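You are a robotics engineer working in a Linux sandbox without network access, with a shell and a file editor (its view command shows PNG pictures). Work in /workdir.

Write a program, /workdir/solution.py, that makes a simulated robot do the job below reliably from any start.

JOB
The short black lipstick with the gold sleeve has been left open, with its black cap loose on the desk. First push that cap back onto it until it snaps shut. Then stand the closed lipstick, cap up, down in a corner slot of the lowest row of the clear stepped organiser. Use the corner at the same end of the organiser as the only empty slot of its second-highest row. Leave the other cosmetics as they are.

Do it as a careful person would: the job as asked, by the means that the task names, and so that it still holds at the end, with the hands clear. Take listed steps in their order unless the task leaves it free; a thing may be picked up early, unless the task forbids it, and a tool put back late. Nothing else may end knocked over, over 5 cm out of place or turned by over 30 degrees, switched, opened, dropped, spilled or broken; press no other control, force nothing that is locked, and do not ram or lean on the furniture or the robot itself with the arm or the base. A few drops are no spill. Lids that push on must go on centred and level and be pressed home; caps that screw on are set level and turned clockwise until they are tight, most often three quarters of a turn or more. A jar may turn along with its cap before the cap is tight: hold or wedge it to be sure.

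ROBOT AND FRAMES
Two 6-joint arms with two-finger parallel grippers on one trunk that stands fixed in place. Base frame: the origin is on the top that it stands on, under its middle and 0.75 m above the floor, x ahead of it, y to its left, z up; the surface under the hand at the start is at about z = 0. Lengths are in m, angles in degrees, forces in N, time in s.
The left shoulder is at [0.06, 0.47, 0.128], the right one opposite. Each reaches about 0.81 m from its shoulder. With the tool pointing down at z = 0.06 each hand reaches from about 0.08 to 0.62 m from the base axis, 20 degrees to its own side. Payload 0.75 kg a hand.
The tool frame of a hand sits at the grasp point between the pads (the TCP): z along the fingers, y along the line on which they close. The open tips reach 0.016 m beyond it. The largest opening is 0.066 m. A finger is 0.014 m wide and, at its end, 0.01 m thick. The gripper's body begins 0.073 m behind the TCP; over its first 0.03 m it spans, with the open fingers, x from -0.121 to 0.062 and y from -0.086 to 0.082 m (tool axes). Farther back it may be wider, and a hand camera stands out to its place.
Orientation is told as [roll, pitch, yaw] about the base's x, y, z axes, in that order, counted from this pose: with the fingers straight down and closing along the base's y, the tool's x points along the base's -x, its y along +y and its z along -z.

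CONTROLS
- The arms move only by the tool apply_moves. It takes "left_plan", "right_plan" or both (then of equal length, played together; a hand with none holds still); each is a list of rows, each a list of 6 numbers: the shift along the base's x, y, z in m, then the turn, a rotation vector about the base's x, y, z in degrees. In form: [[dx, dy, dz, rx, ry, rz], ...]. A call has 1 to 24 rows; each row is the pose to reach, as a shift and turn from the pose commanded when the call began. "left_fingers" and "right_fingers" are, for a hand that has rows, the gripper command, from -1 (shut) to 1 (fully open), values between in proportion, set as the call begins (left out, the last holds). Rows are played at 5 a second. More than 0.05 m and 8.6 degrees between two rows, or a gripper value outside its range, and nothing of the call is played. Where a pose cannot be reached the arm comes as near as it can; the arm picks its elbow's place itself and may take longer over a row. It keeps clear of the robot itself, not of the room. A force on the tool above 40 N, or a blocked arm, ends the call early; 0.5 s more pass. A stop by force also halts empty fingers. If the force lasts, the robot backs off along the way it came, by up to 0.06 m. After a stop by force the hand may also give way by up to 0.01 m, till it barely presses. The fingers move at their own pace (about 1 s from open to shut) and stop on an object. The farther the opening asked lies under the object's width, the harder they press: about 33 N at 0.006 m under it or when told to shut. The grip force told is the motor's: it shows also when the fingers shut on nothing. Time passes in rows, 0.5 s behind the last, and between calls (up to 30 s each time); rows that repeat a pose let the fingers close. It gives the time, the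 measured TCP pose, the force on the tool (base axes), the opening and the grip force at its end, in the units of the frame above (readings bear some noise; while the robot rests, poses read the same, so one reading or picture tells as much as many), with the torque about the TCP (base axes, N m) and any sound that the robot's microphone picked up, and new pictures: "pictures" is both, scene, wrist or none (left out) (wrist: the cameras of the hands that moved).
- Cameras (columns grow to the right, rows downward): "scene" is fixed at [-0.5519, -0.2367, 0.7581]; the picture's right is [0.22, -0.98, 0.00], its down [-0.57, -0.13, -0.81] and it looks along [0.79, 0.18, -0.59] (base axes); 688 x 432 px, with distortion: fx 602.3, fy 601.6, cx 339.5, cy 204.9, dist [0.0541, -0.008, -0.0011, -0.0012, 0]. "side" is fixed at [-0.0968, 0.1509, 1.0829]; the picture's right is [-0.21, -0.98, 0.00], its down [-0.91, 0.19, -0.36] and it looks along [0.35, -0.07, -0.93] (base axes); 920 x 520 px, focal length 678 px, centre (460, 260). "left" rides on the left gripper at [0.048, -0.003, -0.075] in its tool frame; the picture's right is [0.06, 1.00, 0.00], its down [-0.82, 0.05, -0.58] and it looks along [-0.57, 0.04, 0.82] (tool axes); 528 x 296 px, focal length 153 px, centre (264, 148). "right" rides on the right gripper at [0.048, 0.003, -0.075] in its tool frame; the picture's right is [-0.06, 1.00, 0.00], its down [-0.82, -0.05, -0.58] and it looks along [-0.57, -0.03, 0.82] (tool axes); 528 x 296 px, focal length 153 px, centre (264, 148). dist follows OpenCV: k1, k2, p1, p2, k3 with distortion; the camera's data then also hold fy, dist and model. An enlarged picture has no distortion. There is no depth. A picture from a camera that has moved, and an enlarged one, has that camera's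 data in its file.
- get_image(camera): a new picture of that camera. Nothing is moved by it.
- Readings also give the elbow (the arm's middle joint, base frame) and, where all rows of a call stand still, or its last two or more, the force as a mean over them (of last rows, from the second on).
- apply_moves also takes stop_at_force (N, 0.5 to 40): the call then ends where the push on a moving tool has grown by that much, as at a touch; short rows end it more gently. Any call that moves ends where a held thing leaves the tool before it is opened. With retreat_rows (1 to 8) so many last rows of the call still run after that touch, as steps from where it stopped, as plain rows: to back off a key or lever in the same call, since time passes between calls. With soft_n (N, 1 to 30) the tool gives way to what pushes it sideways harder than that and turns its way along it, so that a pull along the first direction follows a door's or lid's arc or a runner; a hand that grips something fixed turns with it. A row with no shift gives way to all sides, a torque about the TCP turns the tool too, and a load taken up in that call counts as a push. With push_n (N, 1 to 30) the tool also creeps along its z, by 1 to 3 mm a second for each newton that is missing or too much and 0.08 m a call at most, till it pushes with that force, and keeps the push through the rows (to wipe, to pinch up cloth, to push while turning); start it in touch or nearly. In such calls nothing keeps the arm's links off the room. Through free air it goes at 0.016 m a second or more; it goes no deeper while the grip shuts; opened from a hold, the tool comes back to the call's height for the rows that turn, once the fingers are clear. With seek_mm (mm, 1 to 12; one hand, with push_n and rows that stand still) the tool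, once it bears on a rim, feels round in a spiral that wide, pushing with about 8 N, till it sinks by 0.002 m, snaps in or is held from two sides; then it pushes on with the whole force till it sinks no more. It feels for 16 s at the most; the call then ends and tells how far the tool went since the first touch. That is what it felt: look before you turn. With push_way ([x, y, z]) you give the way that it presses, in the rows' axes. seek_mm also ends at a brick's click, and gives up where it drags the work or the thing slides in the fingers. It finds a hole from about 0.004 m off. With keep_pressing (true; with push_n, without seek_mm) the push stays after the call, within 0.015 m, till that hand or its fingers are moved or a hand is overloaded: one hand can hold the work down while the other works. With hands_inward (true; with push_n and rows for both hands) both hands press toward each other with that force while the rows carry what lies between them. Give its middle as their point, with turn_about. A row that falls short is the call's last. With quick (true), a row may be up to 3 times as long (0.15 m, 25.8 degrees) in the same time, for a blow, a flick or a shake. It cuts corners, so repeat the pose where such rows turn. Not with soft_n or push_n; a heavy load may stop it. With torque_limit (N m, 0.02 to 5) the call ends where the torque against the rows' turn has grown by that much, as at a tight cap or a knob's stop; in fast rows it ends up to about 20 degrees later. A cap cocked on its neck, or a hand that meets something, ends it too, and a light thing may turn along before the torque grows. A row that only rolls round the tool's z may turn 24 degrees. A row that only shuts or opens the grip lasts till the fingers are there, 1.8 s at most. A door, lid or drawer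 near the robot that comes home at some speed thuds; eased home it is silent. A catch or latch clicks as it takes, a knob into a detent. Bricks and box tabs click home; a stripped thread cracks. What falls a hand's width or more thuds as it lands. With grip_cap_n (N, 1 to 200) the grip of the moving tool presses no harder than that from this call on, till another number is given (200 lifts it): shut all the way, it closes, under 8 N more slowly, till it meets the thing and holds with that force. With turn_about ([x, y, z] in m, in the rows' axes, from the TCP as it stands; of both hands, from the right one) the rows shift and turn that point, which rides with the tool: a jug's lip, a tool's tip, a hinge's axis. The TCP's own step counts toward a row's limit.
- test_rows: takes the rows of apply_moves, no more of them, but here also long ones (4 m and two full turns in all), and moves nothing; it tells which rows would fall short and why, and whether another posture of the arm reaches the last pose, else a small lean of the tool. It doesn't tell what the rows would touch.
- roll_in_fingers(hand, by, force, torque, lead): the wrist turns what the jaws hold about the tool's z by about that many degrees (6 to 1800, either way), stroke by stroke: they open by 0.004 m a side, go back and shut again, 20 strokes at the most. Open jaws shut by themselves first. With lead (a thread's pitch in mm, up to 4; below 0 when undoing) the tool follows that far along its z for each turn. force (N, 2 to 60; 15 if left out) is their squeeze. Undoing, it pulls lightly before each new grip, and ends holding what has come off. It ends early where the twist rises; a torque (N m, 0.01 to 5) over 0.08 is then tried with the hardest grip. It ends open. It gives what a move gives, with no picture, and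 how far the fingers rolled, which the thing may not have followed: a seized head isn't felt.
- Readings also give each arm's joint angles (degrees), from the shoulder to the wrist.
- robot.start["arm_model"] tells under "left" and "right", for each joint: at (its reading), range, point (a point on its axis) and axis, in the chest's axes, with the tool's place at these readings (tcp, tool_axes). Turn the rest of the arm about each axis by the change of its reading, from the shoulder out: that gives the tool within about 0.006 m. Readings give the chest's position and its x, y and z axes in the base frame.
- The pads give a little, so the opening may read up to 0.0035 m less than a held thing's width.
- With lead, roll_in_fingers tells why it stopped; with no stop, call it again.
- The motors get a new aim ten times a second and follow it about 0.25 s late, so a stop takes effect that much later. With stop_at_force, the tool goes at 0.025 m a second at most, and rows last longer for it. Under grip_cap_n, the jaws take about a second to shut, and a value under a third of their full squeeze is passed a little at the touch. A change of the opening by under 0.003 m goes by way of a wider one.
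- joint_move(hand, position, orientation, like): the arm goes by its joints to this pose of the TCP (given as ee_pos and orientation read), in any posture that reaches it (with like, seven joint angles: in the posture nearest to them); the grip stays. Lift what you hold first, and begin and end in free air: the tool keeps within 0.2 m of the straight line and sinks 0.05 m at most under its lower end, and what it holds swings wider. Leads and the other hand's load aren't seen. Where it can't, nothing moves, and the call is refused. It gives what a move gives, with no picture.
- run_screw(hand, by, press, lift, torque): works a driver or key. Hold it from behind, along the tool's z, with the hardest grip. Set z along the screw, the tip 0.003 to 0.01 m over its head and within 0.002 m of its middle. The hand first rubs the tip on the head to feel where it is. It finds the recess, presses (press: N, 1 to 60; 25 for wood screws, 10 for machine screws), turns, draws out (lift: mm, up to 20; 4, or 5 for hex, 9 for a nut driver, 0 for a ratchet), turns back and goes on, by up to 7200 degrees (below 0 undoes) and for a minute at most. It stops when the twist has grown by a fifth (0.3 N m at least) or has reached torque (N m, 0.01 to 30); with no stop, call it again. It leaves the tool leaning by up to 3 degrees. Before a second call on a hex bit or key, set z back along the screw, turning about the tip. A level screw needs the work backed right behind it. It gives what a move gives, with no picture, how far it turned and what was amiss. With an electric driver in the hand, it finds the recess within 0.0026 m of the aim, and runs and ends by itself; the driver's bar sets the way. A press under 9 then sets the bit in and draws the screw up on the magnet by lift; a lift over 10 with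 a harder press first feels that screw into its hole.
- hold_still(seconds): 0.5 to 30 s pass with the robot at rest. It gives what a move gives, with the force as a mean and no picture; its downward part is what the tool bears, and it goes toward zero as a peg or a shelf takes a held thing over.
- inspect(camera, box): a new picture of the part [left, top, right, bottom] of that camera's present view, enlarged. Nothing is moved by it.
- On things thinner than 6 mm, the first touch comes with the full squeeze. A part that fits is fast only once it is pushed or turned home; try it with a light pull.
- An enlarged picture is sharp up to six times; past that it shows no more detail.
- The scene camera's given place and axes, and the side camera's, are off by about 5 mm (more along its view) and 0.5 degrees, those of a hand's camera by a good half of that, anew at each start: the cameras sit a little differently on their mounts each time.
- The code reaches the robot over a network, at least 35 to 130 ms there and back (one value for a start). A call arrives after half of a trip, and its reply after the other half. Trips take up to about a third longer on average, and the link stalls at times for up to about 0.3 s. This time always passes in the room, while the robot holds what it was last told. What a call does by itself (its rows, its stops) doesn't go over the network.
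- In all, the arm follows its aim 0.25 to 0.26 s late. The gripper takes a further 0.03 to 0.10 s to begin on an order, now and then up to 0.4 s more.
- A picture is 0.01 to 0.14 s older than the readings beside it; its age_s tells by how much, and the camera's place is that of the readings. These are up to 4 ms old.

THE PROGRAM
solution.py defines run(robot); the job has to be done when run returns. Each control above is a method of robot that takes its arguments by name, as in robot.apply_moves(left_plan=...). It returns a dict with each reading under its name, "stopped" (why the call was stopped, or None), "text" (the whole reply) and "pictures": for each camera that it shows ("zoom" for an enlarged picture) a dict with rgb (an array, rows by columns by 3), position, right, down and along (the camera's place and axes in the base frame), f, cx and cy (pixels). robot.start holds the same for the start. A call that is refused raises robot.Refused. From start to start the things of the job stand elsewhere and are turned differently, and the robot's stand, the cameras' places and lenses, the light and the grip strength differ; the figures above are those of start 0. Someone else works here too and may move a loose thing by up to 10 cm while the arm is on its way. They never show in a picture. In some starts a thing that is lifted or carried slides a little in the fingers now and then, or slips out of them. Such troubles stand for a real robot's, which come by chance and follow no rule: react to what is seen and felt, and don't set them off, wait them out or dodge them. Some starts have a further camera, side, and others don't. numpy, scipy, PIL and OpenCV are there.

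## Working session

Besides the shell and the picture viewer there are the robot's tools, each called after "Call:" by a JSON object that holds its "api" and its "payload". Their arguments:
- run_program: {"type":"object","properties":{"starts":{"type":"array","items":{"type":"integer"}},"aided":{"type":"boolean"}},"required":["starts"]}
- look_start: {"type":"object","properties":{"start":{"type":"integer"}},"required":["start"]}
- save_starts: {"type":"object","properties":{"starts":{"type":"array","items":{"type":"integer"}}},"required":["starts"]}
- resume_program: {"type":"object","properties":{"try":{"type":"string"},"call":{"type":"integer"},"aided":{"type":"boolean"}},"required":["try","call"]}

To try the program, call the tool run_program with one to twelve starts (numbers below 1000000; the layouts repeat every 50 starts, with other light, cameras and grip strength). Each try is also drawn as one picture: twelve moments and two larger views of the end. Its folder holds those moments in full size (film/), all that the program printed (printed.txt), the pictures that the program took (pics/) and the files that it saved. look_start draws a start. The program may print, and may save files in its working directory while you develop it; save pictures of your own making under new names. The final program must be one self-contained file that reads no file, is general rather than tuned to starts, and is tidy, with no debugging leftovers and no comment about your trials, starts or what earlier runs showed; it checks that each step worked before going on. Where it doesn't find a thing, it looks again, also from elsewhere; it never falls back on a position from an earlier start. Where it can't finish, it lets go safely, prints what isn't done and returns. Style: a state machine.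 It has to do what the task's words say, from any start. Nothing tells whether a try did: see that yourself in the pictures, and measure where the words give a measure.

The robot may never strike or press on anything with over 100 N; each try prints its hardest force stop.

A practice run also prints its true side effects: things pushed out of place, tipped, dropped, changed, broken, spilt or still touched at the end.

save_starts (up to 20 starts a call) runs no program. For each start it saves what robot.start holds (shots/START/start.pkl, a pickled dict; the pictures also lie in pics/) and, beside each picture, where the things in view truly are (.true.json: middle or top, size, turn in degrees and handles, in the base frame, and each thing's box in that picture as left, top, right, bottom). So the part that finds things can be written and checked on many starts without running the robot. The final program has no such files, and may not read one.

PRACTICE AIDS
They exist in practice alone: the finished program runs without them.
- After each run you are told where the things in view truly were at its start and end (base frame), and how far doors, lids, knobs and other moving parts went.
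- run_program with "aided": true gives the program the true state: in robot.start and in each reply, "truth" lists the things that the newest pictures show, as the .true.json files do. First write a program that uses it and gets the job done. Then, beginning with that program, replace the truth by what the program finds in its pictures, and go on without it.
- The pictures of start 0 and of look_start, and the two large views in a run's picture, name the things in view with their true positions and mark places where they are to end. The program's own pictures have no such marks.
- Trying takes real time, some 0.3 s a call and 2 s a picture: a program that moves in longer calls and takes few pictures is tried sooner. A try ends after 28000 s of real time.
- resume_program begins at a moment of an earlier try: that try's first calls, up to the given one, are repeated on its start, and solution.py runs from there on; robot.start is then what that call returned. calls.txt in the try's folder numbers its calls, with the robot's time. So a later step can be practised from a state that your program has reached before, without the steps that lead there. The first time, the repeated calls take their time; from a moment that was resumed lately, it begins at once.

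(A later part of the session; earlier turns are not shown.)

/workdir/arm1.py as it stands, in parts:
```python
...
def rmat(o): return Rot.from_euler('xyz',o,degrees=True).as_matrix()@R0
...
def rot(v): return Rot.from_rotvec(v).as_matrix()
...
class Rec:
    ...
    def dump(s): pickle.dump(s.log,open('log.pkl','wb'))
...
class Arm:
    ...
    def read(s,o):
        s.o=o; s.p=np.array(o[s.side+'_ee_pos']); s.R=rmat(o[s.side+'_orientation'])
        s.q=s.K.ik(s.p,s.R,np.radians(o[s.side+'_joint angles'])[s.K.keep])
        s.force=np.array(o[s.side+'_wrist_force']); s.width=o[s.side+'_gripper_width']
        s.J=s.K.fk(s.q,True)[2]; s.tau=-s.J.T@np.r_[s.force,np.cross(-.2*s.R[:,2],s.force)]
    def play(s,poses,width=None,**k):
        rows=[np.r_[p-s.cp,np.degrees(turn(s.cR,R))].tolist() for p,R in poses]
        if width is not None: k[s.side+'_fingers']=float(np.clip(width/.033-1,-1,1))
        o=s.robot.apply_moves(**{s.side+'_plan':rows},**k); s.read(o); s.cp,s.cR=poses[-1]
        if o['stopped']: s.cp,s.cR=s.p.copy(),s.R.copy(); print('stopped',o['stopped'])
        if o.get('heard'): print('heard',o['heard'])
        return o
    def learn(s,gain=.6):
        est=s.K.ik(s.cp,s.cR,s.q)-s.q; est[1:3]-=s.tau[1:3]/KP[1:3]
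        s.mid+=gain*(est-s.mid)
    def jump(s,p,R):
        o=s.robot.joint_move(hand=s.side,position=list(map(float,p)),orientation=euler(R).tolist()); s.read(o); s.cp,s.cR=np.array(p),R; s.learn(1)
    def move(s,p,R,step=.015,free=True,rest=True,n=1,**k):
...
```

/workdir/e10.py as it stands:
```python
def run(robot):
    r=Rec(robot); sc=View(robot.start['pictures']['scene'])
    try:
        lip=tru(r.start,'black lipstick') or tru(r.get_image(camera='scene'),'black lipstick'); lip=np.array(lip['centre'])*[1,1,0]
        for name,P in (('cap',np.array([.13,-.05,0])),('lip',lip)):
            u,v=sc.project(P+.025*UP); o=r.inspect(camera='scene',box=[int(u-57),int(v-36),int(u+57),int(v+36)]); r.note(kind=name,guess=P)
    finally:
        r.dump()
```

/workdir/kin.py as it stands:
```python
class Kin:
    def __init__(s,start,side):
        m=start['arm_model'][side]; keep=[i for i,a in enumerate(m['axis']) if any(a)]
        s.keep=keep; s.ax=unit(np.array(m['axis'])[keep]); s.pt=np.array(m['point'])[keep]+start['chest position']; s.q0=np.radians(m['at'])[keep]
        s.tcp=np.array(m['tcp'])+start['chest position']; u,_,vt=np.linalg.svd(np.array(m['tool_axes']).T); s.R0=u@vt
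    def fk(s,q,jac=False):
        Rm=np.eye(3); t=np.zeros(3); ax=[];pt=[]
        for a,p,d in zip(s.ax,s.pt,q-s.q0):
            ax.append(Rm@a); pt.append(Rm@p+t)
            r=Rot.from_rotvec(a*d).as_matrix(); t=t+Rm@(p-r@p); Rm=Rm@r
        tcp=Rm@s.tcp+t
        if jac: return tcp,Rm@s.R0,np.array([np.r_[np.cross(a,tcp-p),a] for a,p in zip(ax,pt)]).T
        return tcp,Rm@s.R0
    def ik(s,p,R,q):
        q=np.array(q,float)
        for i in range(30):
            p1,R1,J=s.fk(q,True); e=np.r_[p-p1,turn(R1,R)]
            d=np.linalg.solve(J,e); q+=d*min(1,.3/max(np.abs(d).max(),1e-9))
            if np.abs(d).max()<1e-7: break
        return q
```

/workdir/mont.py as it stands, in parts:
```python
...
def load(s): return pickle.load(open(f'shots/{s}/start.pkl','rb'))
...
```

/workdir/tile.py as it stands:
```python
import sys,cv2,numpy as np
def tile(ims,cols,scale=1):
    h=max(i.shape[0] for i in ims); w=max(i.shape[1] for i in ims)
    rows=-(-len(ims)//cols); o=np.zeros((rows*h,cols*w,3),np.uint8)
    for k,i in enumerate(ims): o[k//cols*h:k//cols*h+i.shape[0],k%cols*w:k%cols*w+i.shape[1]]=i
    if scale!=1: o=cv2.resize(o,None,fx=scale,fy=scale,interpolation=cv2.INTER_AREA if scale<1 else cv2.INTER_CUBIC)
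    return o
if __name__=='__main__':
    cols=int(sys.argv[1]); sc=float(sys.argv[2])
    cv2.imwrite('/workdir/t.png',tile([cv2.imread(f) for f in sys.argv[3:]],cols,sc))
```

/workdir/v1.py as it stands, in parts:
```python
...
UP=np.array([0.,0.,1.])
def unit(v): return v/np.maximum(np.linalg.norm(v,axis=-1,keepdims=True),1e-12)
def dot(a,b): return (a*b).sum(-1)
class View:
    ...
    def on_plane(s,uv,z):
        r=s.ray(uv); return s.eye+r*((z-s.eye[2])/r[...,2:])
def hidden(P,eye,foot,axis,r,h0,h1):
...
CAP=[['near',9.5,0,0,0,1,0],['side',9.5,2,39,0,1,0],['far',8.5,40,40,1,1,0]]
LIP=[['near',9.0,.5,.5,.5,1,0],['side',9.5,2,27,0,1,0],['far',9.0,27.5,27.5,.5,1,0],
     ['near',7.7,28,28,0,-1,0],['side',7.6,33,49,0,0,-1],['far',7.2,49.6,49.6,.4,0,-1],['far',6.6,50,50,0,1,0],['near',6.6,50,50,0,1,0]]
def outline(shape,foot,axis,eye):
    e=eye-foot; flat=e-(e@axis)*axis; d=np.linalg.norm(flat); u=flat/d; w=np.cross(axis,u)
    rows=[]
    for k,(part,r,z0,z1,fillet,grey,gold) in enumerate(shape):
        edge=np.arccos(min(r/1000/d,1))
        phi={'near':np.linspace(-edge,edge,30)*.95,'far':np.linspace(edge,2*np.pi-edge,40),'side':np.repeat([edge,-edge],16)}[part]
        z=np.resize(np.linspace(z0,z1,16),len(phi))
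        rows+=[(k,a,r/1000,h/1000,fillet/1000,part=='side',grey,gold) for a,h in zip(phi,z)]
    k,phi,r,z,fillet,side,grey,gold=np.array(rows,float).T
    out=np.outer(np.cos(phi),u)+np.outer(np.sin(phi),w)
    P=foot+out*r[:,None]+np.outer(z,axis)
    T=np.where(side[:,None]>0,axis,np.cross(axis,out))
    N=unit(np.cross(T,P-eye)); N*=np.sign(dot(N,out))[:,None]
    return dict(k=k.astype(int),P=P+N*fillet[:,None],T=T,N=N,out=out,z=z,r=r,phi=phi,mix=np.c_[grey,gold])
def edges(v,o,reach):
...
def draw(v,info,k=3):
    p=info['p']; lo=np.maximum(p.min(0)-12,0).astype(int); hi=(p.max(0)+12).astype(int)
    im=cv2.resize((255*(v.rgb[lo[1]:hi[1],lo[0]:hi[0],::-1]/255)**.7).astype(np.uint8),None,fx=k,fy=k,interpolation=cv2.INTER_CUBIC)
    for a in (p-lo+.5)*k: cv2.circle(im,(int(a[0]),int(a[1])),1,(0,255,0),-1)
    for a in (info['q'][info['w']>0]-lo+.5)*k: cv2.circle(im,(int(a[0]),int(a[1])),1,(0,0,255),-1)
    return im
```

View /workdir/t.png

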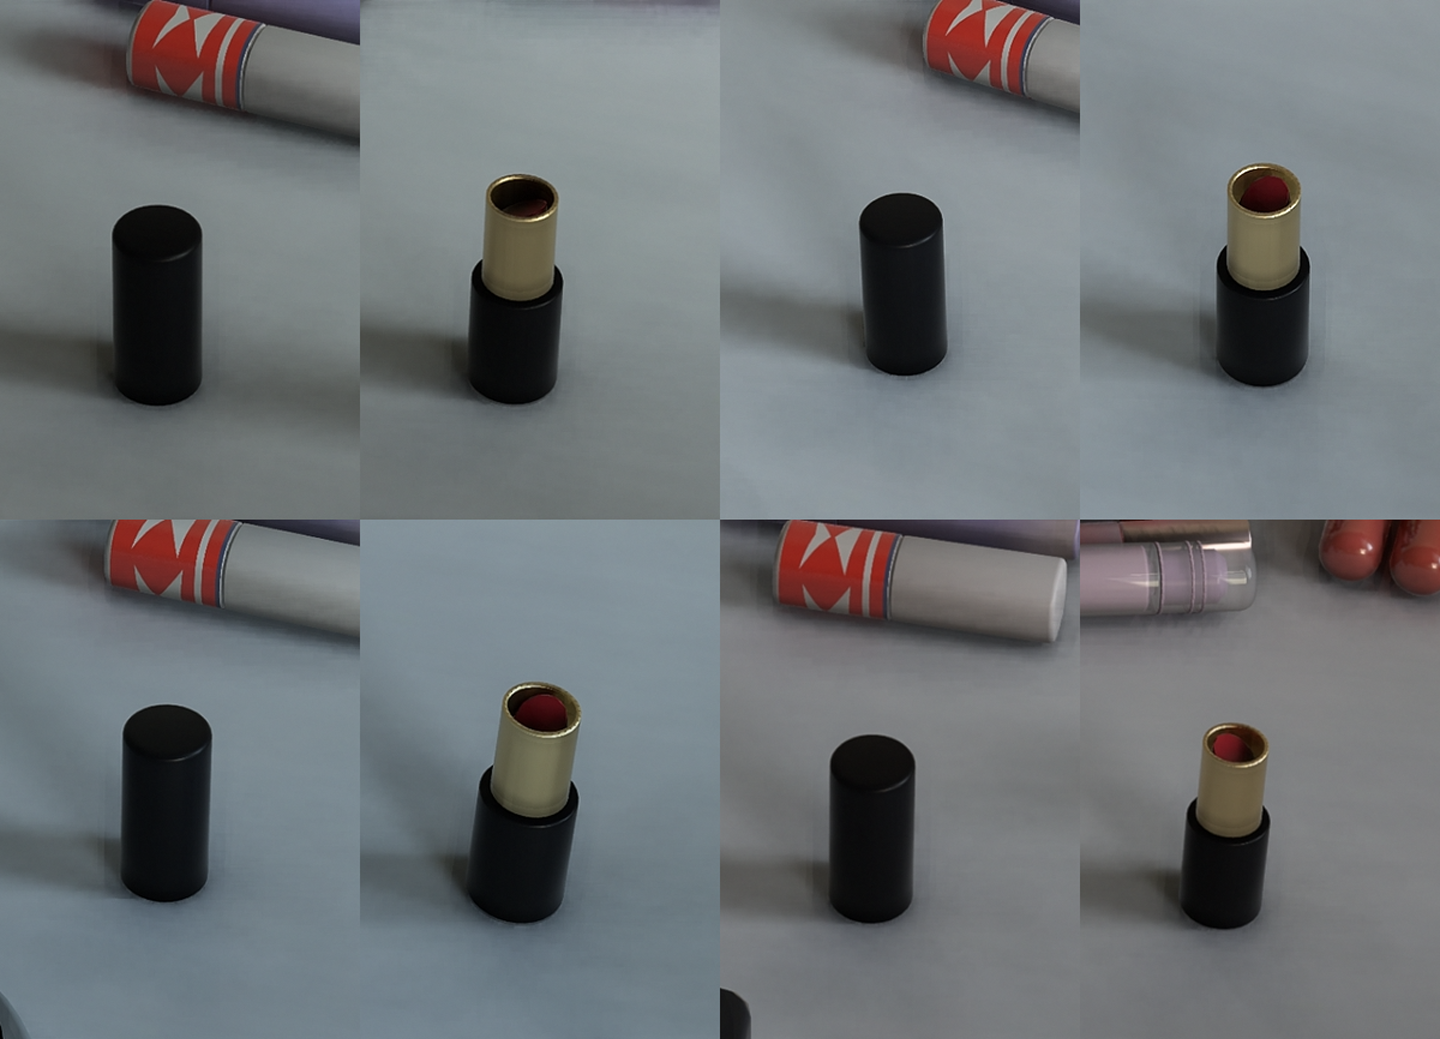

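```bash
cd /workdir; cat c3.py; cat > c4.py <<'E'
from v1 import *
import pickle, v1
from tile import tile
np.set_printoptions(precision=2,suppress=True,linewidth=200)
ims=[]
for s in (4,11,33,36):
    log=pickle.load(open(f'runs/015_start{s}/log.pkl','rb'))
    for i,(n,k,o) in enumerate(log):
        if n=='note':
            v=View(log[i-1][2]['pictures']['zoom']); g=k['guess']; shape=CAP if k['kind']=='cap' else LIP
            # seed: lowest dark point
            m=(v.rgb.max(2)<35).astype(np.uint8); m=cv2.morphologyEx(m,cv2.MORPH_OPEN,np.ones((9,9),np.uint8))
            nn,lab,st,ce=cv2.connectedComponentsWithStats(m); j=1+np.argmin([np.linalg.norm(ce[j]-[344,250])+1e3*(st[j,4]<2500) for j in range(1,nn)])
            h=.02 if shape is CAP else .013
            f=v.on_plane(ce[j],h)-h*UP
            for reach in (14,10,8,6,4,3):
                o=outline(shape,f,UP,v.eye); off,scale,w,p,nrm=edges(v,o,reach)
                if shape is LIP: w=w*~((o['r']>.008)&hidden(o['P'],v.eye,f,UP,.008,.028,.05))
                J=o['N'][:,:2]*scale[:,None]; x=np.zeros(2)
                for it in range(5):
                    W=w/(1+((off-J@x)/(reach*.3))**2); x=np.linalg.solve(J.T@(J*W[:,None]),J.T@(W*off))
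                f=f+np.r_[x,0]
            r=(off-J@x)/scale*1000
            el=np.degrees(np.arcsin(unit(v.eye-f)[2]))
            print(s,k['kind'],'el %.1f'%el,f*1000,'px/mm %.2f'%(scale.mean()/1000))
            for kk in range(len(shape)):
                m=(o['k']==kk)&(w>.3)
                if shape[kk][0]=='side':
                    a=m&(o['phi']>0); b=m&(o['phi']<0)
                    print('   ',shape[kk],'dr %.2f'%((np.median(r[a])+np.median(r[b]))/2))
                elif m.sum()>6:
                    A=np.c_[dot(o['N'],o['out']),o['N'][:,2]][m]; W=np.ones(m.sum())
                    for it in range(6):
                        y=np.linalg.lstsq(A*W[:,None],r[m]*W,rcond=None)[0]; W=1/np.sqrt(1+((r[m]-A@y)/.08)**2)
                    mid=m&(np.abs(np.sin(o['phi']))<.4)
                    print('   ',shape[kk],'dr,dz',y,' mid off as dz %.2f'%(np.median(r[mid]/o['N'][mid,2]) if mid.any() else np.nan))
            ims.append(draw(v,dict(p=p,q=p+off[:,None]*nrm,w=w),3))
cv2.imwrite('t.png',tile(ims,4))
E
python3 c4.py
```

```text
exec(open('v1.py').read()); import pickle
np.set_printoptions(precision=2,suppress=True,linewidth=200)
data=pickle.load(open('cal.pkl','rb'))
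# free dims: (shape, feature, what)
free=[('cap',1,'r'),('cap',2,'r'),('cap',2,'z'),('cap',2,'f'),('lip',0,'r'),('lip',0,'z'),('lip',0,'f'),('lip',1,'r'),('lip',2,'r'),('lip',2,'z'),('lip',3,'r'),('lip',3,'z'),('lip',4,'r'),('lip',5,'r'),('lip',5,'z'),('lip',6,'r'),('lip',6,'z'),('lip',7,'r'),('lip',7,'z')]
SH={'cap':CAP,'lip':LIP}; import copy; SH0=copy.deepcopy(SH)
for it in range(6):
    items=[(k,d) for k in data for d in data[k]]; nd=len(free); N=nd+5*len(items); H=np.zeros((N,N)); g=np.zeros(N); idx={}
    for n,(kind,d) in enumerate(items):
        d[1],d[2],i=fit(d[0],SH[kind],d[1],d[2],reaches=(3,2,2)); o=i['o']; A=np.zeros((len(o['k']),N)); A[:,nd+5*n:nd+5*n+5]=i['J']
        for j,(kk,k,w) in enumerate(free):
            if kk==kind: A[:,j]=(o['k']==k)*i['scale']*1e-3*{'r':dot(o['N'],o['out']),'z':o['N']@d[2],'f':1}[w]
        H+=A.T@(A*i['W'][:,None])/.3**2; g+=A.T@(i['W']*i['r'])/.3**2; idx[kind,d[3]]=(n,d,np.linalg.svd(d[2][None])[2][1:])
    for (kind,key),(n,d,B) in idx.items():
        if kind=='cap' and len(key)==3:
            m,e,B2=idx['lip',key]; out=[]
            for ax in np.eye(3)[:2]:
                a=np.zeros(N); a[nd+5*n+3:nd+5*n+5]=np.cross(B,d[2])@ax; a[nd+5*m+3:nd+5*m+5]=-np.cross(B2,e[2])@ax; r=(e[2]-d[2])@ax; H+=np.outer(a,a)/.0005**2; g+=a*r/.0005**2; out.append(np.degrees(r))
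            a=np.zeros(N); a[nd+5*n:nd+5*n+3]=d[2]; a[nd+5*m:nd+5*m+3]=-d[2]; r=(e[1]-d[1])@unit(d[2]+e[2]); H+=np.outer(a,a)/.00005**2; g+=a*r/.00005**2
            if it in(0,5): print(key,np.array(out),round(r*1000,2))
    col={'r':1,'z':2,'f':4}
    for j,(kk,k,w) in enumerate(free): H[j,j]+=1/.3**2; g[j]+=(SH0[kk][k][col[w]]-SH[kk][k][col[w]])/.3**2
    x=np.linalg.solve(H,g)
    for j,(kk,k,w) in enumerate(free):
        SH[kk][k][col[w]]+=x[j]
        if w=='z': SH[kk][k][3]+=x[j]
for k in SH:
    for f in SH[k]: print(k,f[0],np.array(f[1:]))
print(np.sqrt(np.diag(np.linalg.inv(H)))[:nd])
4 cap el 40.3 [122.47 -45.13   0.  ] px/mm 3.82
    ['near', 9.5, 0, 0, 0, 1, 0] dr,dz [ 0.05 -0.11]  mid off as dz -0.15
    ['side', 9.5, 2, 39, 0, 1, 0] dr 0.24
    ['far', 8.5, 40, 40, 1, 1, 0] dr,dz [ 0.2  -0.08]  mid off as dz 0.09
4 lip el 41.1 [ 123.19 -144.33    0.  ] px/mm 3.94
    ['near', 9.0, 0.5, 0.5, 0.5, 1, 0] dr,dz [-0.11  0.39]  mid off as dz 0.49
    ['side', 9.5, 2, 27, 0, 1, 0] dr 0.24
    ['far', 9.0, 27.5, 27.5, 0.5, 1, 0] dr,dz [ 0.23 -0.35]  mid off as dz nan
    ['near', 7.7, 28, 28, 0, -1, 0] dr,dz [-0.06 -0.04]  mid off as dz 0.00
    ['side', 7.6, 33, 49, 0, 0, -1] dr -0.09
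    ['far', 7.2, 49.6, 49.6, 0.4, 0, -1] dr,dz [ 0.08 -0.13]  mid off as dz -0.10
    ['far', 6.6, 50, 50, 0, 1, 0] dr,dz [ 0.04 -0.06]  mid off as dz 0.59
    ['near', 6.6, 50, 50, 0, 1, 0] dr,dz [ 0.09 -0.19]  mid off as dz -0.61
11 cap el 41.8 [129.72 -49.45   0.  ] px/mm 3.51
    ['near', 9.5, 0, 0, 0, 1, 0] dr,dz [ 0.24 -0.05]  mid off as dz -0.27
    ['side', 9.5, 2, 39, 0, 1, 0] dr 0.31
    ['far', 8.5, 40, 40, 1, 1, 0] dr,dz [0.2  0.01]  mid off as dz 0.18
11 lip el 47.2 [  28.5  -164.85    0.  ] px/mm 3.99
    ['near', 9.0, 0.5, 0.5, 0.5, 1, 0] dr,dz [0.2 0.6]  mid off as dz 0.35
    ['side', 9.5, 2, 27, 0, 1, 0] dr 0.31
    ['far', 9.0, 27.5, 27.5, 0.5, 1, 0] dr,dz [ 0.31 -0.44]  mid off as dz nan
    ['near', 7.7, 28, 28, 0, -1, 0] dr,dz [-0.   -0.03]  mid off as dz -0.04
    ['side', 7.6, 33, 49, 0, 0, -1] dr -0.05
    ['far', 7.2, 49.6, 49.6, 0.4, 0, -1] dr,dz [ 0.09 -0.06]  mid off as dz 0.02
    ['far', 6.6, 50, 50, 0, 1, 0] dr,dz [ 0.14 -0.79]  mid off as dz -0.68
    ['near', 6.6, 50, 50, 0, 1, 0] dr,dz [ 0.11 -0.28]  mid off as dz -0.38
33 cap el 40.4 [128.28 -45.44   0.  ] px/mm 3.76
    ['near', 9.5, 0, 0, 0, 1, 0] dr,dz [ 0.11 -0.17]  mid off as dz -0.28
    ['side', 9.5, 2, 39, 0, 1, 0] dr 0.28
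    ['far', 8.5, 40, 40, 1, 1, 0] dr,dz [ 0.21 -0.05]  mid off as dz 0.13
33 lip el 43.9 [  53.75 -222.17    0.  ] px/mm 4.27
    ['near', 9.0, 0.5, 0.5, 0.5, 1, 0] dr,dz [-0.05  0.36]  mid off as dz 0.41
    ['side', 9.5, 2, 27, 0, 1, 0] dr 0.24
    ['far', 9.0, 27.5, 27.5, 0.5, 1, 0] dr,dz [ 0.25 -0.4 ]  mid off as dz nan
    ['near', 7.7, 28, 28, 0, -1, 0] dr,dz [-0.03 -0.06]  mid off as dz -0.04
    ['side', 7.6, 33, 49, 0, 0, -1] dr -0.07
    ['far', 7.2, 49.6, 49.6, 0.4, 0, -1] dr,dz [ 0.07 -0.05]  mid off as dz -0.01
    ['far', 6.6, 50, 50, 0, 1, 0] dr,dz [ 0.28 -0.87]  mid off as dz -0.76
    ['near', 6.6, 50, 50, 0, 1, 0] dr,dz [ 0.03 -0.25]  mid off as dz -0.28
36 cap el 43.3 [119.8  -42.16   0.  ] px/mm 3.66
    ['near', 9.5, 0, 0, 0, 1, 0] dr,dz [0.01 0.13]  mid off as dz 0.11
    ['side', 9.5, 2, 39, 0, 1, 0] dr 0.14
    ['far', 8.5, 40, 40, 1, 1, 0] dr,dz [ 0.04 -0.12]  mid off as dz -0.10
36 lip el 42.0 [ 155.84 -168.05   -0.  ] px/mm 3.62
    ['near', 9.0, 0.5, 0.5, 0.5, 1, 0] dr,dz [-0.05  0.87]  mid off as dz 0.92
    ['side', 9.5, 2, 27, 0, 1, 0] dr 0.11
    ['far', 9.0, 27.5, 27.5, 0.5, 1, 0] dr,dz [ 0.14 -0.35]  mid off as dz nan
    ['near', 7.7, 28, 28, 0, -1, 0] dr,dz [-0.07  0.09]  mid off as dz 0.15
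    ['side', 7.6, 33, 49, 0, 0, -1] dr -0.19
    ['far', 7.2, 49.6, 49.6, 0.4, 0, -1] dr,dz [ 0.06 -0.3 ]  mid off as dz -0.29
    ['far', 6.6, 50, 50, 0, 1, 0] dr,dz [-0.27  0.47]  mid off as dz 0.28
    ['near', 6.6, 50, 50, 0, 1, 0] dr,dz [ 0.07 -0.17]  mid off as dz -0.27
```

View /workdir/t.png

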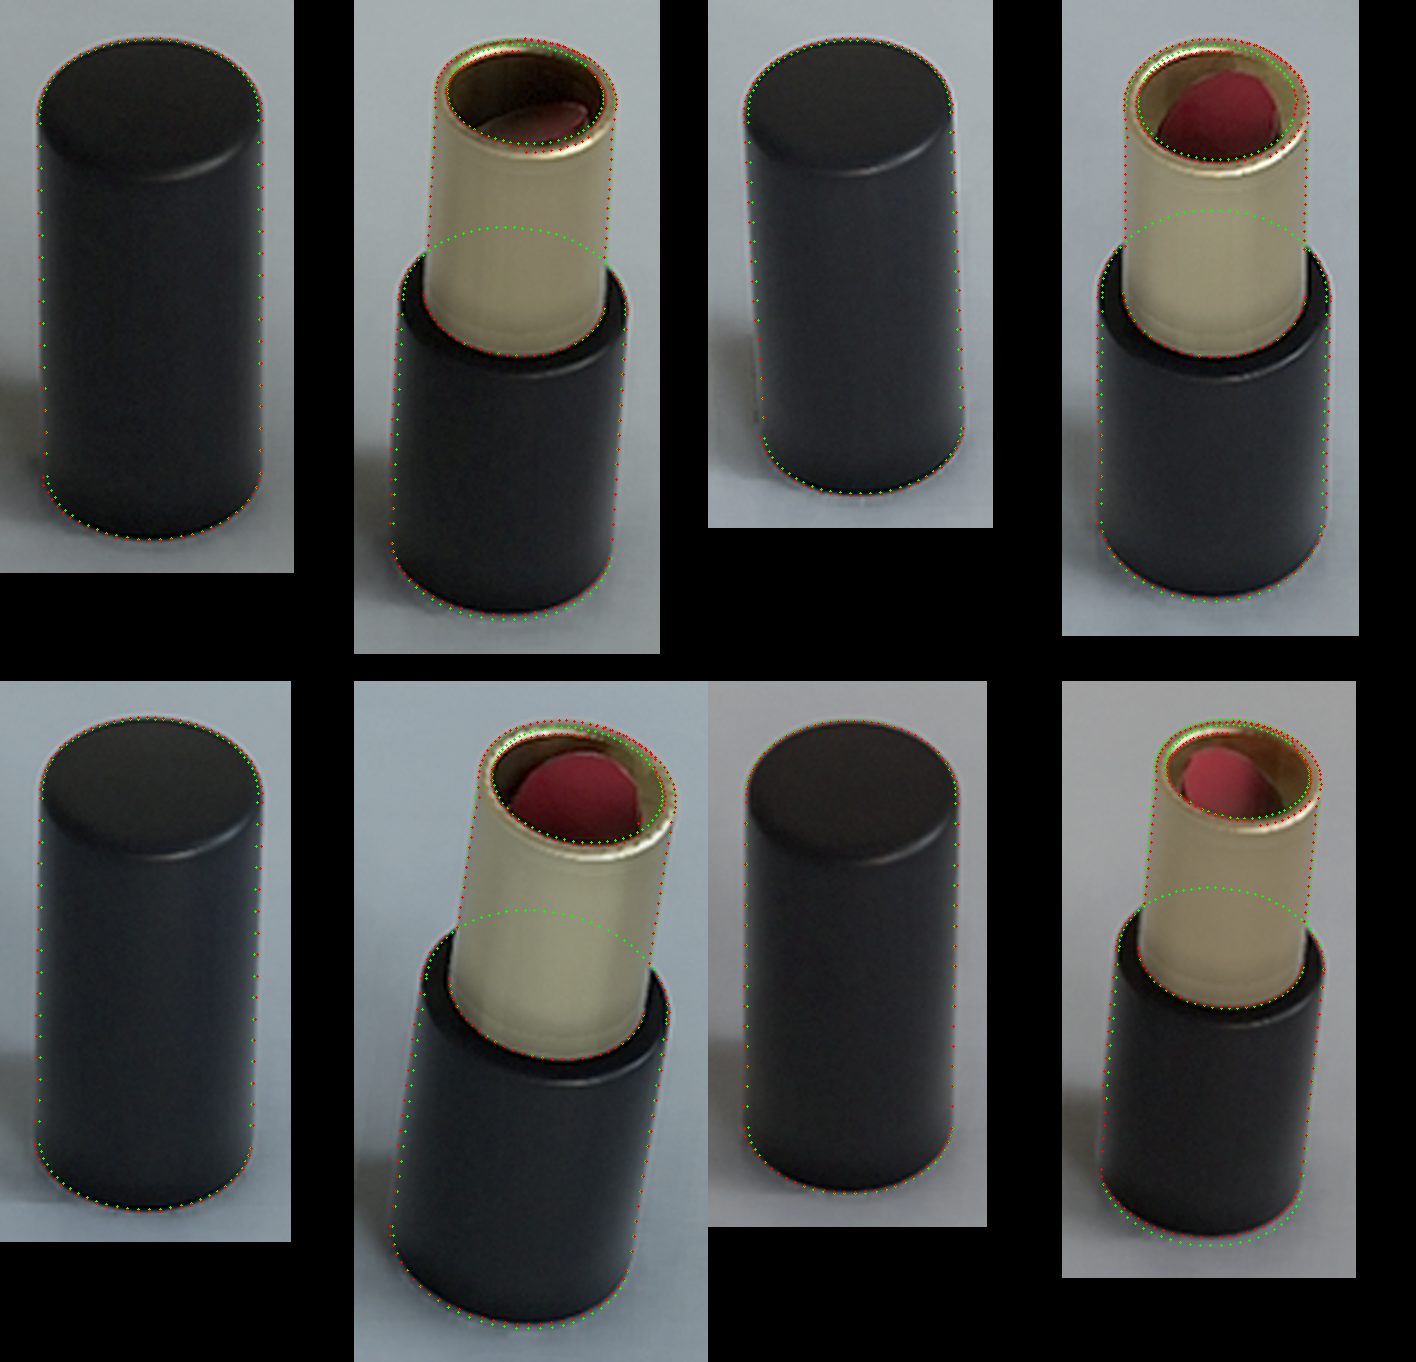

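```bash
cd /workdir; python3 - <<'E'
s=open('v1.py').read()
a=s.index("CAP=[["); b=s.index("def outline")
s=s[:a]+"""CAP=[['near',9.4,.3,.3,.3,1,0],['side',9.7,2,39,0,1,0],['far',8.5,39.8,39.8,1.2,1,0]]
LIP=[['near',8.2,1.5,1.5,1.5,1,0],['side',9.7,3,27,0,1,0],['far',8.9,27.2,27.2,.8,1,0],
     ['near',7.65,28,28,0,-1,0],['side',7.48,33,49,0,0,-1],['far',7.15,49.6,49.6,.4,0,-1],['far',6.6,49.8,49.8,0,1,0],['near',6.6,49.8,49.8,0,1,0]]
"""+s[b:]
open('v1.py','w').write(s)
E
python3 c3.py; python3 c4.py | head -30
```

```text
(0, 0, 'both') [-0.4   0.12] 0.06
(0, 12, 'both') [-0.49  0.09] 0.05
(0, 24, 'both') [-0.39  0.1 ] -0.52
(0, 36, 'both') [-0.25  0.1 ] -0.71
(0, 44, 'both') [-0.36  0.11] -0.57
(0, 0, 'both') [-0.07  0.05] 0.31
(0, 12, 'both') [-0.14  0.  ] 0.34
(0, 24, 'both') [0.06 0.  ] -0.14
(0, 36, 'both') [ 0.38 -0.01] -0.37
(0, 44, 'both') [ 0.24 -0.01] -0.18
cap near [9.4 0.3 0.3 0.3 1.  0. ]
cap side [ 9.63  2.   39.    0.    1.    0.  ]
cap far [ 8.34 39.49 39.49  1.27  1.    0.  ]
lip near [8.31 1.94 1.94 1.33 1.   0.  ]
lip side [ 9.6  3.  27.   0.   1.   0. ]
lip far [ 8.79 26.89 26.89  0.8   1.    0.  ]
lip near [ 7.58 27.93 27.93  0.   -1.    0.  ]
lip side [ 7.38 33.   49.    0.    0.   -1.  ]
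lip far [ 7.14 49.12 49.12  0.4   0.   -1.  ]
lip far [ 6.49 49.5  49.5   0.    1.    0.  ]
lip near [ 6.6 49.5 49.5  0.   1.   0. ]
[0.01 0.09 0.08 0.09 0.14 0.17 0.15 0.02 0.02 0.13 0.02 0.13 0.02 0.02 0.11 0.02 0.11 0.02 0.11]
4 cap el 40.3 [122.41 -45.12   0.  ] px/mm 3.82
    ['near', 9.4, 0.3, 0.3, 0.3, 1, 0] dr,dz [-0.09 -0.18]  mid off as dz -0.09
    ['side', 9.7, 2, 39, 0, 1, 0] dr 0.04
    ['far', 8.5, 39.8, 39.8, 1.2, 1, 0] dr,dz [0.02 0.05]  mid off as dz 0.07
4 lip el 41.1 [ 123.17 -144.29    0.  ] px/mm 3.94
    ['near', 8.2, 1.5, 1.5, 1.5, 1, 0] dr,dz [-0.14 -0.01]  mid off as dz 0.13
    ['side', 9.7, 3, 27, 0, 1, 0] dr 0.04
    ['far', 8.9, 27.2, 27.2, 0.8, 1, 0] dr,dz [ 0.05 -0.13]  mid off as dz nan
    ['near', 7.65, 28, 28, 0, -1, 0] dr,dz [ 0.01 -0.01]  mid off as dz -0.03
    ['side', 7.48, 33, 49, 0, 0, -1] dr 0.02
    ['far', 7.15, 49.6, 49.6, 0.4, 0, -1] dr,dz [ 0.14 -0.15]  mid off as dz -0.04
    ['far', 6.6, 49.8, 49.8, 0, 1, 0] dr,dz [0.03 0.21]  mid off as dz 0.14
    ['near', 6.6, 49.8, 49.8, 0, 1, 0] dr,dz [ 0.06 -0.05]  mid off as dz -0.40
11 cap el 41.8 [129.64 -49.39   0.  ] px/mm 3.51
    ['near', 9.4, 0.3, 0.3, 0.3, 1, 0] dr,dz [ 0.07 -0.15]  mid off as dz -0.21
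    ['side', 9.7, 2, 39, 0, 1, 0] dr 0.11
    ['far', 8.5, 39.8, 39.8, 1.2, 1, 0] dr,dz [0.06 0.1 ]  mid off as dz 0.17
11 lip el 47.2 [  28.41 -164.88    0.  ] px/mm 3.99
    ['near', 8.2, 1.5, 1.5, 1.5, 1, 0] dr,dz [0.13 0.22]  mid off as dz 0.06
    ['side', 9.7, 3, 27, 0, 1, 0] dr 0.11
    ['far', 8.9, 27.2, 27.2, 0.8, 1, 0] dr,dz [ 0.12 -0.09]  mid off as dz nan
    ['near', 7.65, 28, 28, 0, -1, 0] dr,dz [0.04 0.06]  mid off as dz -0.00
    ['side', 7.48, 33, 49, 0, 0, -1] dr 0.07
    ['far', 7.15, 49.6, 49.6, 0.4, 0, -1] dr,dz [0.14 0.04]  mid off as dz 0.16
    ['far', 6.6, 49.8, 49.8, 0, 1, 0] dr,dz [ 0.17 -0.54]  mid off as dz -0.39
    ['near', 6.6, 49.8, 49.8, 0, 1, 0] dr,dz [0.14 0.03]  mid off as dz -0.10
33 cap el 40.4 [128.21 -45.44   0.  ] px/mm 3.76
    ['near', 9.4, 0.3, 0.3, 0.3, 1, 0] dr,dz [-0.03 -0.22]  mid off as dz -0.21
    ['side', 9.7, 2, 39, 0, 1, 0] dr 0.08
    ['far', 8.5, 39.8, 39.8, 1.2, 1, 0] dr,dz [0.03 0.1 ]  mid off as dz 0.13
```

```bash
cd /workdir; cat e6.py; echo ---; cat e7.py; echo ---; cat k4.py; echo ---; cat k3.py; cat mk.sh; cat plot.py; python3 - <<'E'
import pickle
log=pickle.load(open('runs/013_start9/log.pkl','rb'))
for n,k,o in log[:8]:
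    print(n,{a:(b if not isinstance(b,list) else len(b)) for a,b in k.items()} if n!='note' else '',list(o.keys()))
print(log[2][2]['text'])
print({k:(v if k!='rgb' else v.shape) for k,v in log[0][2]['pictures']['right'].items()})
print(log[0][2]['arm_model']['right'])
E
```

```text
def run(robot):
    np.set_printoptions(precision=2,suppress=True,linewidth=200)
    r=Rec(robot); a=Arm(r,'right'); K=Kin(r.start,'right'); out=[]
    try:
        p=np.array([.137,-.2,.13]); R=rmat([0,0,-14])
        a.command(np.array([.2,-.25,.22]),R); a.command(p,R,hold=2,width=0)
        q0=K.ik(p,R,np.radians(a.q)[K.keep])
        def go(q,tag):
            a.command(*K.fk(q)); out.append((tag,a.o['time'],q.copy(),K.ik(a.p,a.R,q),a.p,a.force,np.radians(a.q)[K.keep]))
        for j,(st,n) in enumerate(((.06,9),(.15,10),(.08,10),(.12,10),(.12,10),(.15,8))):
            seq=list(range(1,n+1))+list(range(n-1,-n-1,-1))+list(range(-n+1,n+1))
            for k in seq:
                q=q0.copy(); q[j]+=np.radians(st*k); go(q,('st',j))
            for t in range(4): go(q,('hold',j))
            go(q0,('back',j))
        pickle.dump(out,open('id.pkl','wb'))
    finally:
        pass
---
def run(robot):
    np.set_printoptions(precision=2,suppress=True,linewidth=200)
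    r=Rec(robot); a=Arm(r,'right'); K=Kin(r.start,'right'); out=[]
    try:
        p=np.array([.137,-.2,.13]); R=rmat([0,0,-14])
        a.command(np.array([.2,-.25,.22]),R); a.command(p,R,hold=2,width=0)
        for j,(st,n) in ((1,(.0001,18)),(2,(.00015,18)),(0,(.0001,18)),(5,(.06,15))):
            seq=list(range(1,n+1))+list(range(n-1,-n-1,-1))+list(range(-n+1,1))
            for k in seq:
                d=np.zeros(6); d[j]=k*st
                a.command(p+d[:3],Rot.from_rotvec(d[3:],degrees=True).as_matrix()@R,hold=3); out.append((j,d[j],a.o))
        pickle.dump(out,open('id.pkl','wb')); print(a.o['text'])
    finally:
        pass
---
exec(open('v0.py').read()); exec(open('arm0.py').read()); exec(open('kin.py').read())
from plot import plot; from tile import tile
np.set_printoptions(precision=2,suppress=True,linewidth=200)
L=pickle.load(open('runs/007_start9/log.pkl','rb')); K=Kin(L[0][2],'right')
o=L[0][2]; cp=np.array(o['right_ee_pos']); cR=rmat(o['right_orientation']); X=[];T=[];M=[];qp=None
for i,(n,k,o) in enumerate(L[:360]):
    if n!='apply_moves': continue
    d=np.array(k['right_plan'][-1]); cp=cp+d[:3]; cR=Rot.from_rotvec(d[3:],degrees=True).as_matrix()@cR
    q=K.ik(np.array(o['right_ee_pos']),rmat(o['right_orientation']),np.radians(o['right_joint angles'])[K.keep]); qc=K.ik(cp,cR,q)
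    J=K.fk(q,True)[2]; tau=J.T@np.r_[o['right_wrist_force'],o['right_moment']]
    if i>24 and o['right_ee_pos'][2]>.095: X.append(np.degrees(qc-q)); T.append(-tau); M.append(np.degrees(q-qp))
    qp=q
X,T,M=map(np.array,(X,T,M)); ims=[]
def sc(x,y,t):
    o=np.argsort(x); return plot([([a],[b]) for a,b in zip(x,y)][:30]+[(x[o],y[o])][:0] if 0 else [(x[o],y[o])],title=t)
for j in range(6):
    c=np.polyfit(X[:,j],T[:,j],1); print(j,c,np.std(T[:,j]-np.polyval(c,X[:,j])),np.std(X[:,j]),np.std(T[:,j]))
    ims.append(sc(X[:,j],T[:,j],f'j{j} torque vs cmd-q'))
for j in range(6): ims.append(sc(M[:,j],T[:,j],f'j{j} torque vs moved'))
for j in range(6): ims.append(sc(M[:,j],X[:,j],f'j{j} cmd-q vs moved'))
cv2.imwrite('t.png',tile(ims,3,.9))
o=L[0][2]; cp=np.array(o['right_ee_pos']); cR=rmat(o['right_orientation']); X=[];T=[];Fs=[]
for i,(n,k,o) in enumerate(L[:360]):
    if n!='apply_moves': continue
    d=np.array(k['right_plan'][-1]); cp=cp+d[:3]; cR=Rot.from_rotvec(d[3:],degrees=True).as_matrix()@cR
    q=K.ik(np.array(o['right_ee_pos']),rmat(o['right_orientation']),np.radians(o['right_joint angles'])[K.keep]); qc=K.ik(cp,cR,q)
    p,R,J=K.fk(q,True); F=np.array(o.get('right_mean force',o['right_wrist_force'])); tau=J.T@np.r_[F,np.cross(-.2*R[:,2],F)]
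    if i>24 and o['right_ee_pos'][2]>.095: X.append(np.degrees(qc-q)); T.append(-tau); Fs.append(F)
X,T,Fs=map(np.array,(X,T,Fs)); ims=[]
for j in range(3):
    A=np.c_[X[:,:3],np.ones(len(X))]; c=np.linalg.lstsq(A,T[:,j],rcond=None)[0]; print(j,c,np.std(T[:,j]-A@c)); ims.append(sc(X[:,j],T[:,j],f'j{j}'))
    A=np.c_[Fs,np.ones(len(X))]; c=np.linalg.lstsq(A,X[:,j],rcond=None)[0]; print('   X from F',c.round(3).tolist(),np.std(X[:,j]-A@c))
cv2.imwrite('t.png',tile(ims,3))
---
exec(open('v0.py').read()); exec(open('arm0.py').read()); exec(open('kin.py').read())
from plot import plot; from tile import tile
from mont import load
np.set_printoptions(precision=2,suppress=True,linewidth=200)
K=Kin(load(9),'right')
o=pickle.load(open('runs/012_start9/id.pkl','rb')); ims=[]
for j in (1,2,0,5):
    e=[x for x in o if x[0]==j]; t=np.arange(len(e)); c=np.array([x[1] for x in e])*(1000 if j<3 else 1)
    P=np.array([x[2]['right_ee_pos'] for x in e])*1000; F=np.array([x[2]['right_mean force'] for x in e]); O=np.array([x[2]['right_orientation'] for x in e])
    ims.append(plot([(t,P[:,k]-P[0,k]) for k in range(3)]+[(t,c)],W=560,title=f'pos axis {j}'))
    ims.append(plot([(t,F[:,k]) for k in range(3)]+[(t,c)],W=560,title='force'))
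    ims.append(plot([(t,O[:,k]-O[0,k]) for k in range(3)]+[(t,c)],W=560,title='ori'))
cv2.imwrite('t.png',tile(ims,3))
#!/bin/bash
cat devlib.py $1 > solution.py
import numpy as np,cv2
def plot(series,W=400,H=300,title='',xl=None,yl=None):
    im=np.full((H,W,3),255,np.uint8); X=np.concatenate([s[0] for s in series]); Y=np.concatenate([s[1] for s in series])
    x0,x1=xl or (X.min(),X.max()); y0,y1=yl or (Y.min(),Y.max()); f=lambda x,y:(int(40+(x-x0)/(x1-x0+1e-12)*(W-50)),int(H-20-(y-y0)/(y1-y0+1e-12)*(H-40)))
    def ticks(a,b):
        st=10**np.floor(np.log10((b-a)/3+1e-12)); st*=[m for m in (1,2,5,10) if (b-a)/st/m<9][0]; return np.arange(np.ceil(a/st),np.floor(b/st)+1)*st
    for t in ticks(x0,x1): cv2.line(im,f(t,y0),f(t,y1),(225,)*3); cv2.putText(im,'%g'%round(t,4),(f(t,y0)[0]-8,H-6),0,.35,(0,0,0))
    for t in ticks(y0,y1): cv2.line(im,f(x0,t),f(x1,t),(225,)*3); cv2.putText(im,'%g'%round(t,4),(2,f(x0,t)[1]+3),0,.35,(0,0,0))
    for (x,y),c in zip(series,[(200,0,0),(0,0,220),(0,150,0),(150,0,150),(0,140,200),(90,90,90)]*5):
        P=[f(a,b) for a,b in zip(x,y)]
        for a,b in zip(P,P[1:]): cv2.line(im,a,b,c,1,cv2.LINE_AA)
        for a in P: cv2.circle(im,a,2,c,-1)
    cv2.putText(im,title,(45,13),0,.45,(0,0,0)); return im
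start {} ['stopped', 'text', 'time', 'left_ee_pos', 'left_orientation', 'left_wrist_force', 'left_moment', 'left_gripper_width', 'left_grip_force', 'left_joint angles', 'left_elbow', 'right_ee_pos', 'right_orientation', 'right_wrist_force', 'right_moment', 'right_gripper_width', 'right_grip_force', 'right_joint angles', 'right_elbow', 'chest position', 'chest axes', 'truth', 'pictures', 'arm_model']
joint_move {'hand': 'right', 'position': 3, 'orientation': 3} ['stopped', 'text', 'time', 'left_ee_pos', 'left_orientation', 'left_wrist_force', 'left_moment', 'left_gripper_width', 'left_grip_force', 'left_joint angles', 'left_elbow', 'right_ee_pos', 'right_orientation', 'right_wrist_force', 'right_moment', 'right_gripper_width', 'right_grip_force', 'right_joint angles', 'right_elbow', 'chest position', 'chest axes', 'truth', 'pictures']
apply_moves {'right_plan': 17, 'right_fingers': 0.36363636363636354} ['stopped', 'text', 'time', 'left_ee_pos', 'left_orientation', 'left_wrist_force', 'left_moment', 'left_gripper_width', 'left_grip_force', 'left_joint angles', 'left_elbow', 'right_ee_pos', 'right_orientation', 'right_wrist_force', 'right_moment', 'right_gripper_width', 'right_grip_force', 'right_joint angles', 'right_elbow', "right joints allow a turn about the tool's z of", 'chest position', 'chest axes', 'truth', 'pictures']
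inspect {'camera': 'right', 'box': 4} ['stopped', 'text', '4.23 times; it has an f, cx and cy of its own', 'truth', 'pictures']
note  []
apply_moves {'right_plan': 4} ['stopped', 'text', 'time', 'left_ee_pos', 'left_orientation', 'left_wrist_force', 'left_moment', 'left_gripper_width', 'left_grip_force', 'left_joint angles', 'left_elbow', 'right_ee_pos', 'right_orientation', 'right_wrist_force', 'right_moment', 'right_gripper_width', 'right_grip_force', 'right_joint angles', 'right_elbow', "right joints allow a turn about the tool's z of", 'chest position', 'chest axes', 'truth', 'pictures']
apply_moves {'right_plan': 4} ['stopped', 'text', 'time', 'left_ee_pos', 'left_orientation', 'left_wrist_force', 'left_moment', 'left_gripper_width', 'left_grip_force', 'left_joint angles', 'left_elbow', 'right_ee_pos', 'right_orientation', 'right_wrist_force', 'right_moment', 'right_gripper_width', 'right_grip_force', 'right_joint angles', 'right_elbow', "right joints allow a turn about the tool's z of", 'chest position', 'chest axes', 'truth', 'pictures']
apply_moves {'right_plan': 4} ['stopped', 'text', 'time', 'left_ee_pos', 'left_orientation', 'left_wrist_force', 'left_moment', 'left_gripper_width', 'left_grip_force', 'left_joint angles', 'left_elbow', 'right_ee_pos', 'right_orientation', 'right_wrist_force', 'right_moment', 'right_gripper_width', 'right_grip_force', 'right_joint angles', 'right_elbow', "right joints allow a turn about the tool's z of", 'chest position', 'chest axes', 'truth', 'pictures']
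time: 6.5
left_ee_pos: [0.3957, 0.4707, 0.2047]
left_orientation: [0.1, 0.5, 0.0]
left_wrist_force: [0.1, 1.7, 0.7]
left_moment: [-0.05, 0.11, -0.02]
left_gripper_width: 0.066
left_grip_force: 0.0
left_joint angles: [-0.1, -3.9, 0.0, 99.1, -0.1, 85.4, -0.1]
left_elbow: [0.0979, 0.4724, 0.4318]
right_ee_pos: [0.1265, -0.048, 0.0771]
right_orientation: [-0.2, 0.3, 0.0]
right_wrist_force: [-1.2, -5.0, -2.9]
right_moment: [0.35, 0.05, -0.05]
right_gripper_width: 0.0452
right_grip_force: 0.0
right_joint angles: [80.9, 18.5, 0.0, 94.5, 0.3, 67.3, 80.7]
right_elbow: [0.0837, -0.32, 0.3912]
right joints allow a turn about the tool's z of: [90.0, -250.0]
chest position: [-0.0001, 0.0, 0.1281]
chest axes: [[1.0, 0.0, 0.0], [0.0, 1.0, 0.0], [0.0, 0.0, 1.0]]
{'position': array([ 0.2915, -0.4648,  0.3706]), 'right': array([ 0.0607,  0.9981, -0.0026]), 'down': array([ 0.8224, -0.0485,  0.5668]), 'along': array([ 0.5657, -0.0365, -0.8238]), 'f': 153.2, 'cx': 264.0, 'cy': 148.0, 'age_s': 0.034, 'rgb': (296, 528, 3)}
{'at': [0.44, -13.8, 0.0, 92.07, -0.14, 102.32, 0.34], 'range': [[-175.0, 175.0], [-104.0, 70.0], [0.0, 0.0], [2.0, 178.0], [-175.0, 175.0], [-105.0, 126.0], [-175.0, 175.0]], 'point': [[0.06, -0.47, -0.048], [0.06, -0.47, 0.0], [0.06, -0.47, 0.0], [0.0463, -0.4701, 0.3056], [0.2421, -0.4686, 0.3463], [0.34, -0.4679, 0.3666], [0.3389, -0.4681, 0.2619]], 'axis': [[0.0, 0.0, 1.0], [-0.0077, 1.0, 0.0], [0.0, 0.0, 0.0], [-0.0077, 1.0, 0.0], [0.9791, 0.0075, 0.2034], [-0.0072, 1.0, -0.0024], [-0.0102, -0.0024, -0.9999]], 'slides': [False, False, False, False, False, False, False], 'tcp': [0.338, -0.4683, 0.1669], 'tool_axes': [[-1.0, -0.0004, 0.0094], [-0.0005, 1.0, -0.0024], [-0.0094, -0.0024, -1.0]]}
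```

```bash
cd /workdir; cat > e11.py <<'E'
def run(robot):
    np.set_printoptions(precision=2,suppress=True,linewidth=200)
    r=Rec(robot); a=Arm(r,'right'); rng=np.random.default_rng(0); out=[]
    B=np.radians([.17,1.15,.4,.08,.2,.15])
    try:
        for p0,R in ((np.array([.13,-.19,.13]),rmat([0,0,-14])),(np.array([.1,-.12,.13]),rot(np.radians(35)*np.array([0,-1.,0]))@rmat([0,0,0]))):
            a.jump(p0+[0,0,.05],R); a.move(p0,R); a.move(p0,R); q0=a.q.copy()
            for k in range(45):
                lead=rng.uniform(-1,1,6)*np.radians([.7,1.8,.9,.6,.6,.6])+.5*(q0-a.q); n=[3,7][k%2]; q=a.q.copy(); mid=a.mid.copy()
                exp=lead-np.clip(lead,-B,B)
                a.play([a.K.fk(q+mid+lead)]*n+[a.K.fk(q+mid+exp)]*2)
                a.force=np.array(a.o.get('right_mean force',a.force)); a.tau=-a.J.T@np.r_[a.force,np.cross(-.2*a.R[:,2],a.force)]
                a.learn(.4); out.append((n,lead,a.q-q,mid,exp,a.o['time']))
        pickle.dump(out,open('id.pkl','wb'))
    finally:
        r.dump()
E
(cat v1.py; echo 'D0={}'; cat kin.py arm1.py e11.py) > solution.py
```

```text
(no output)
```

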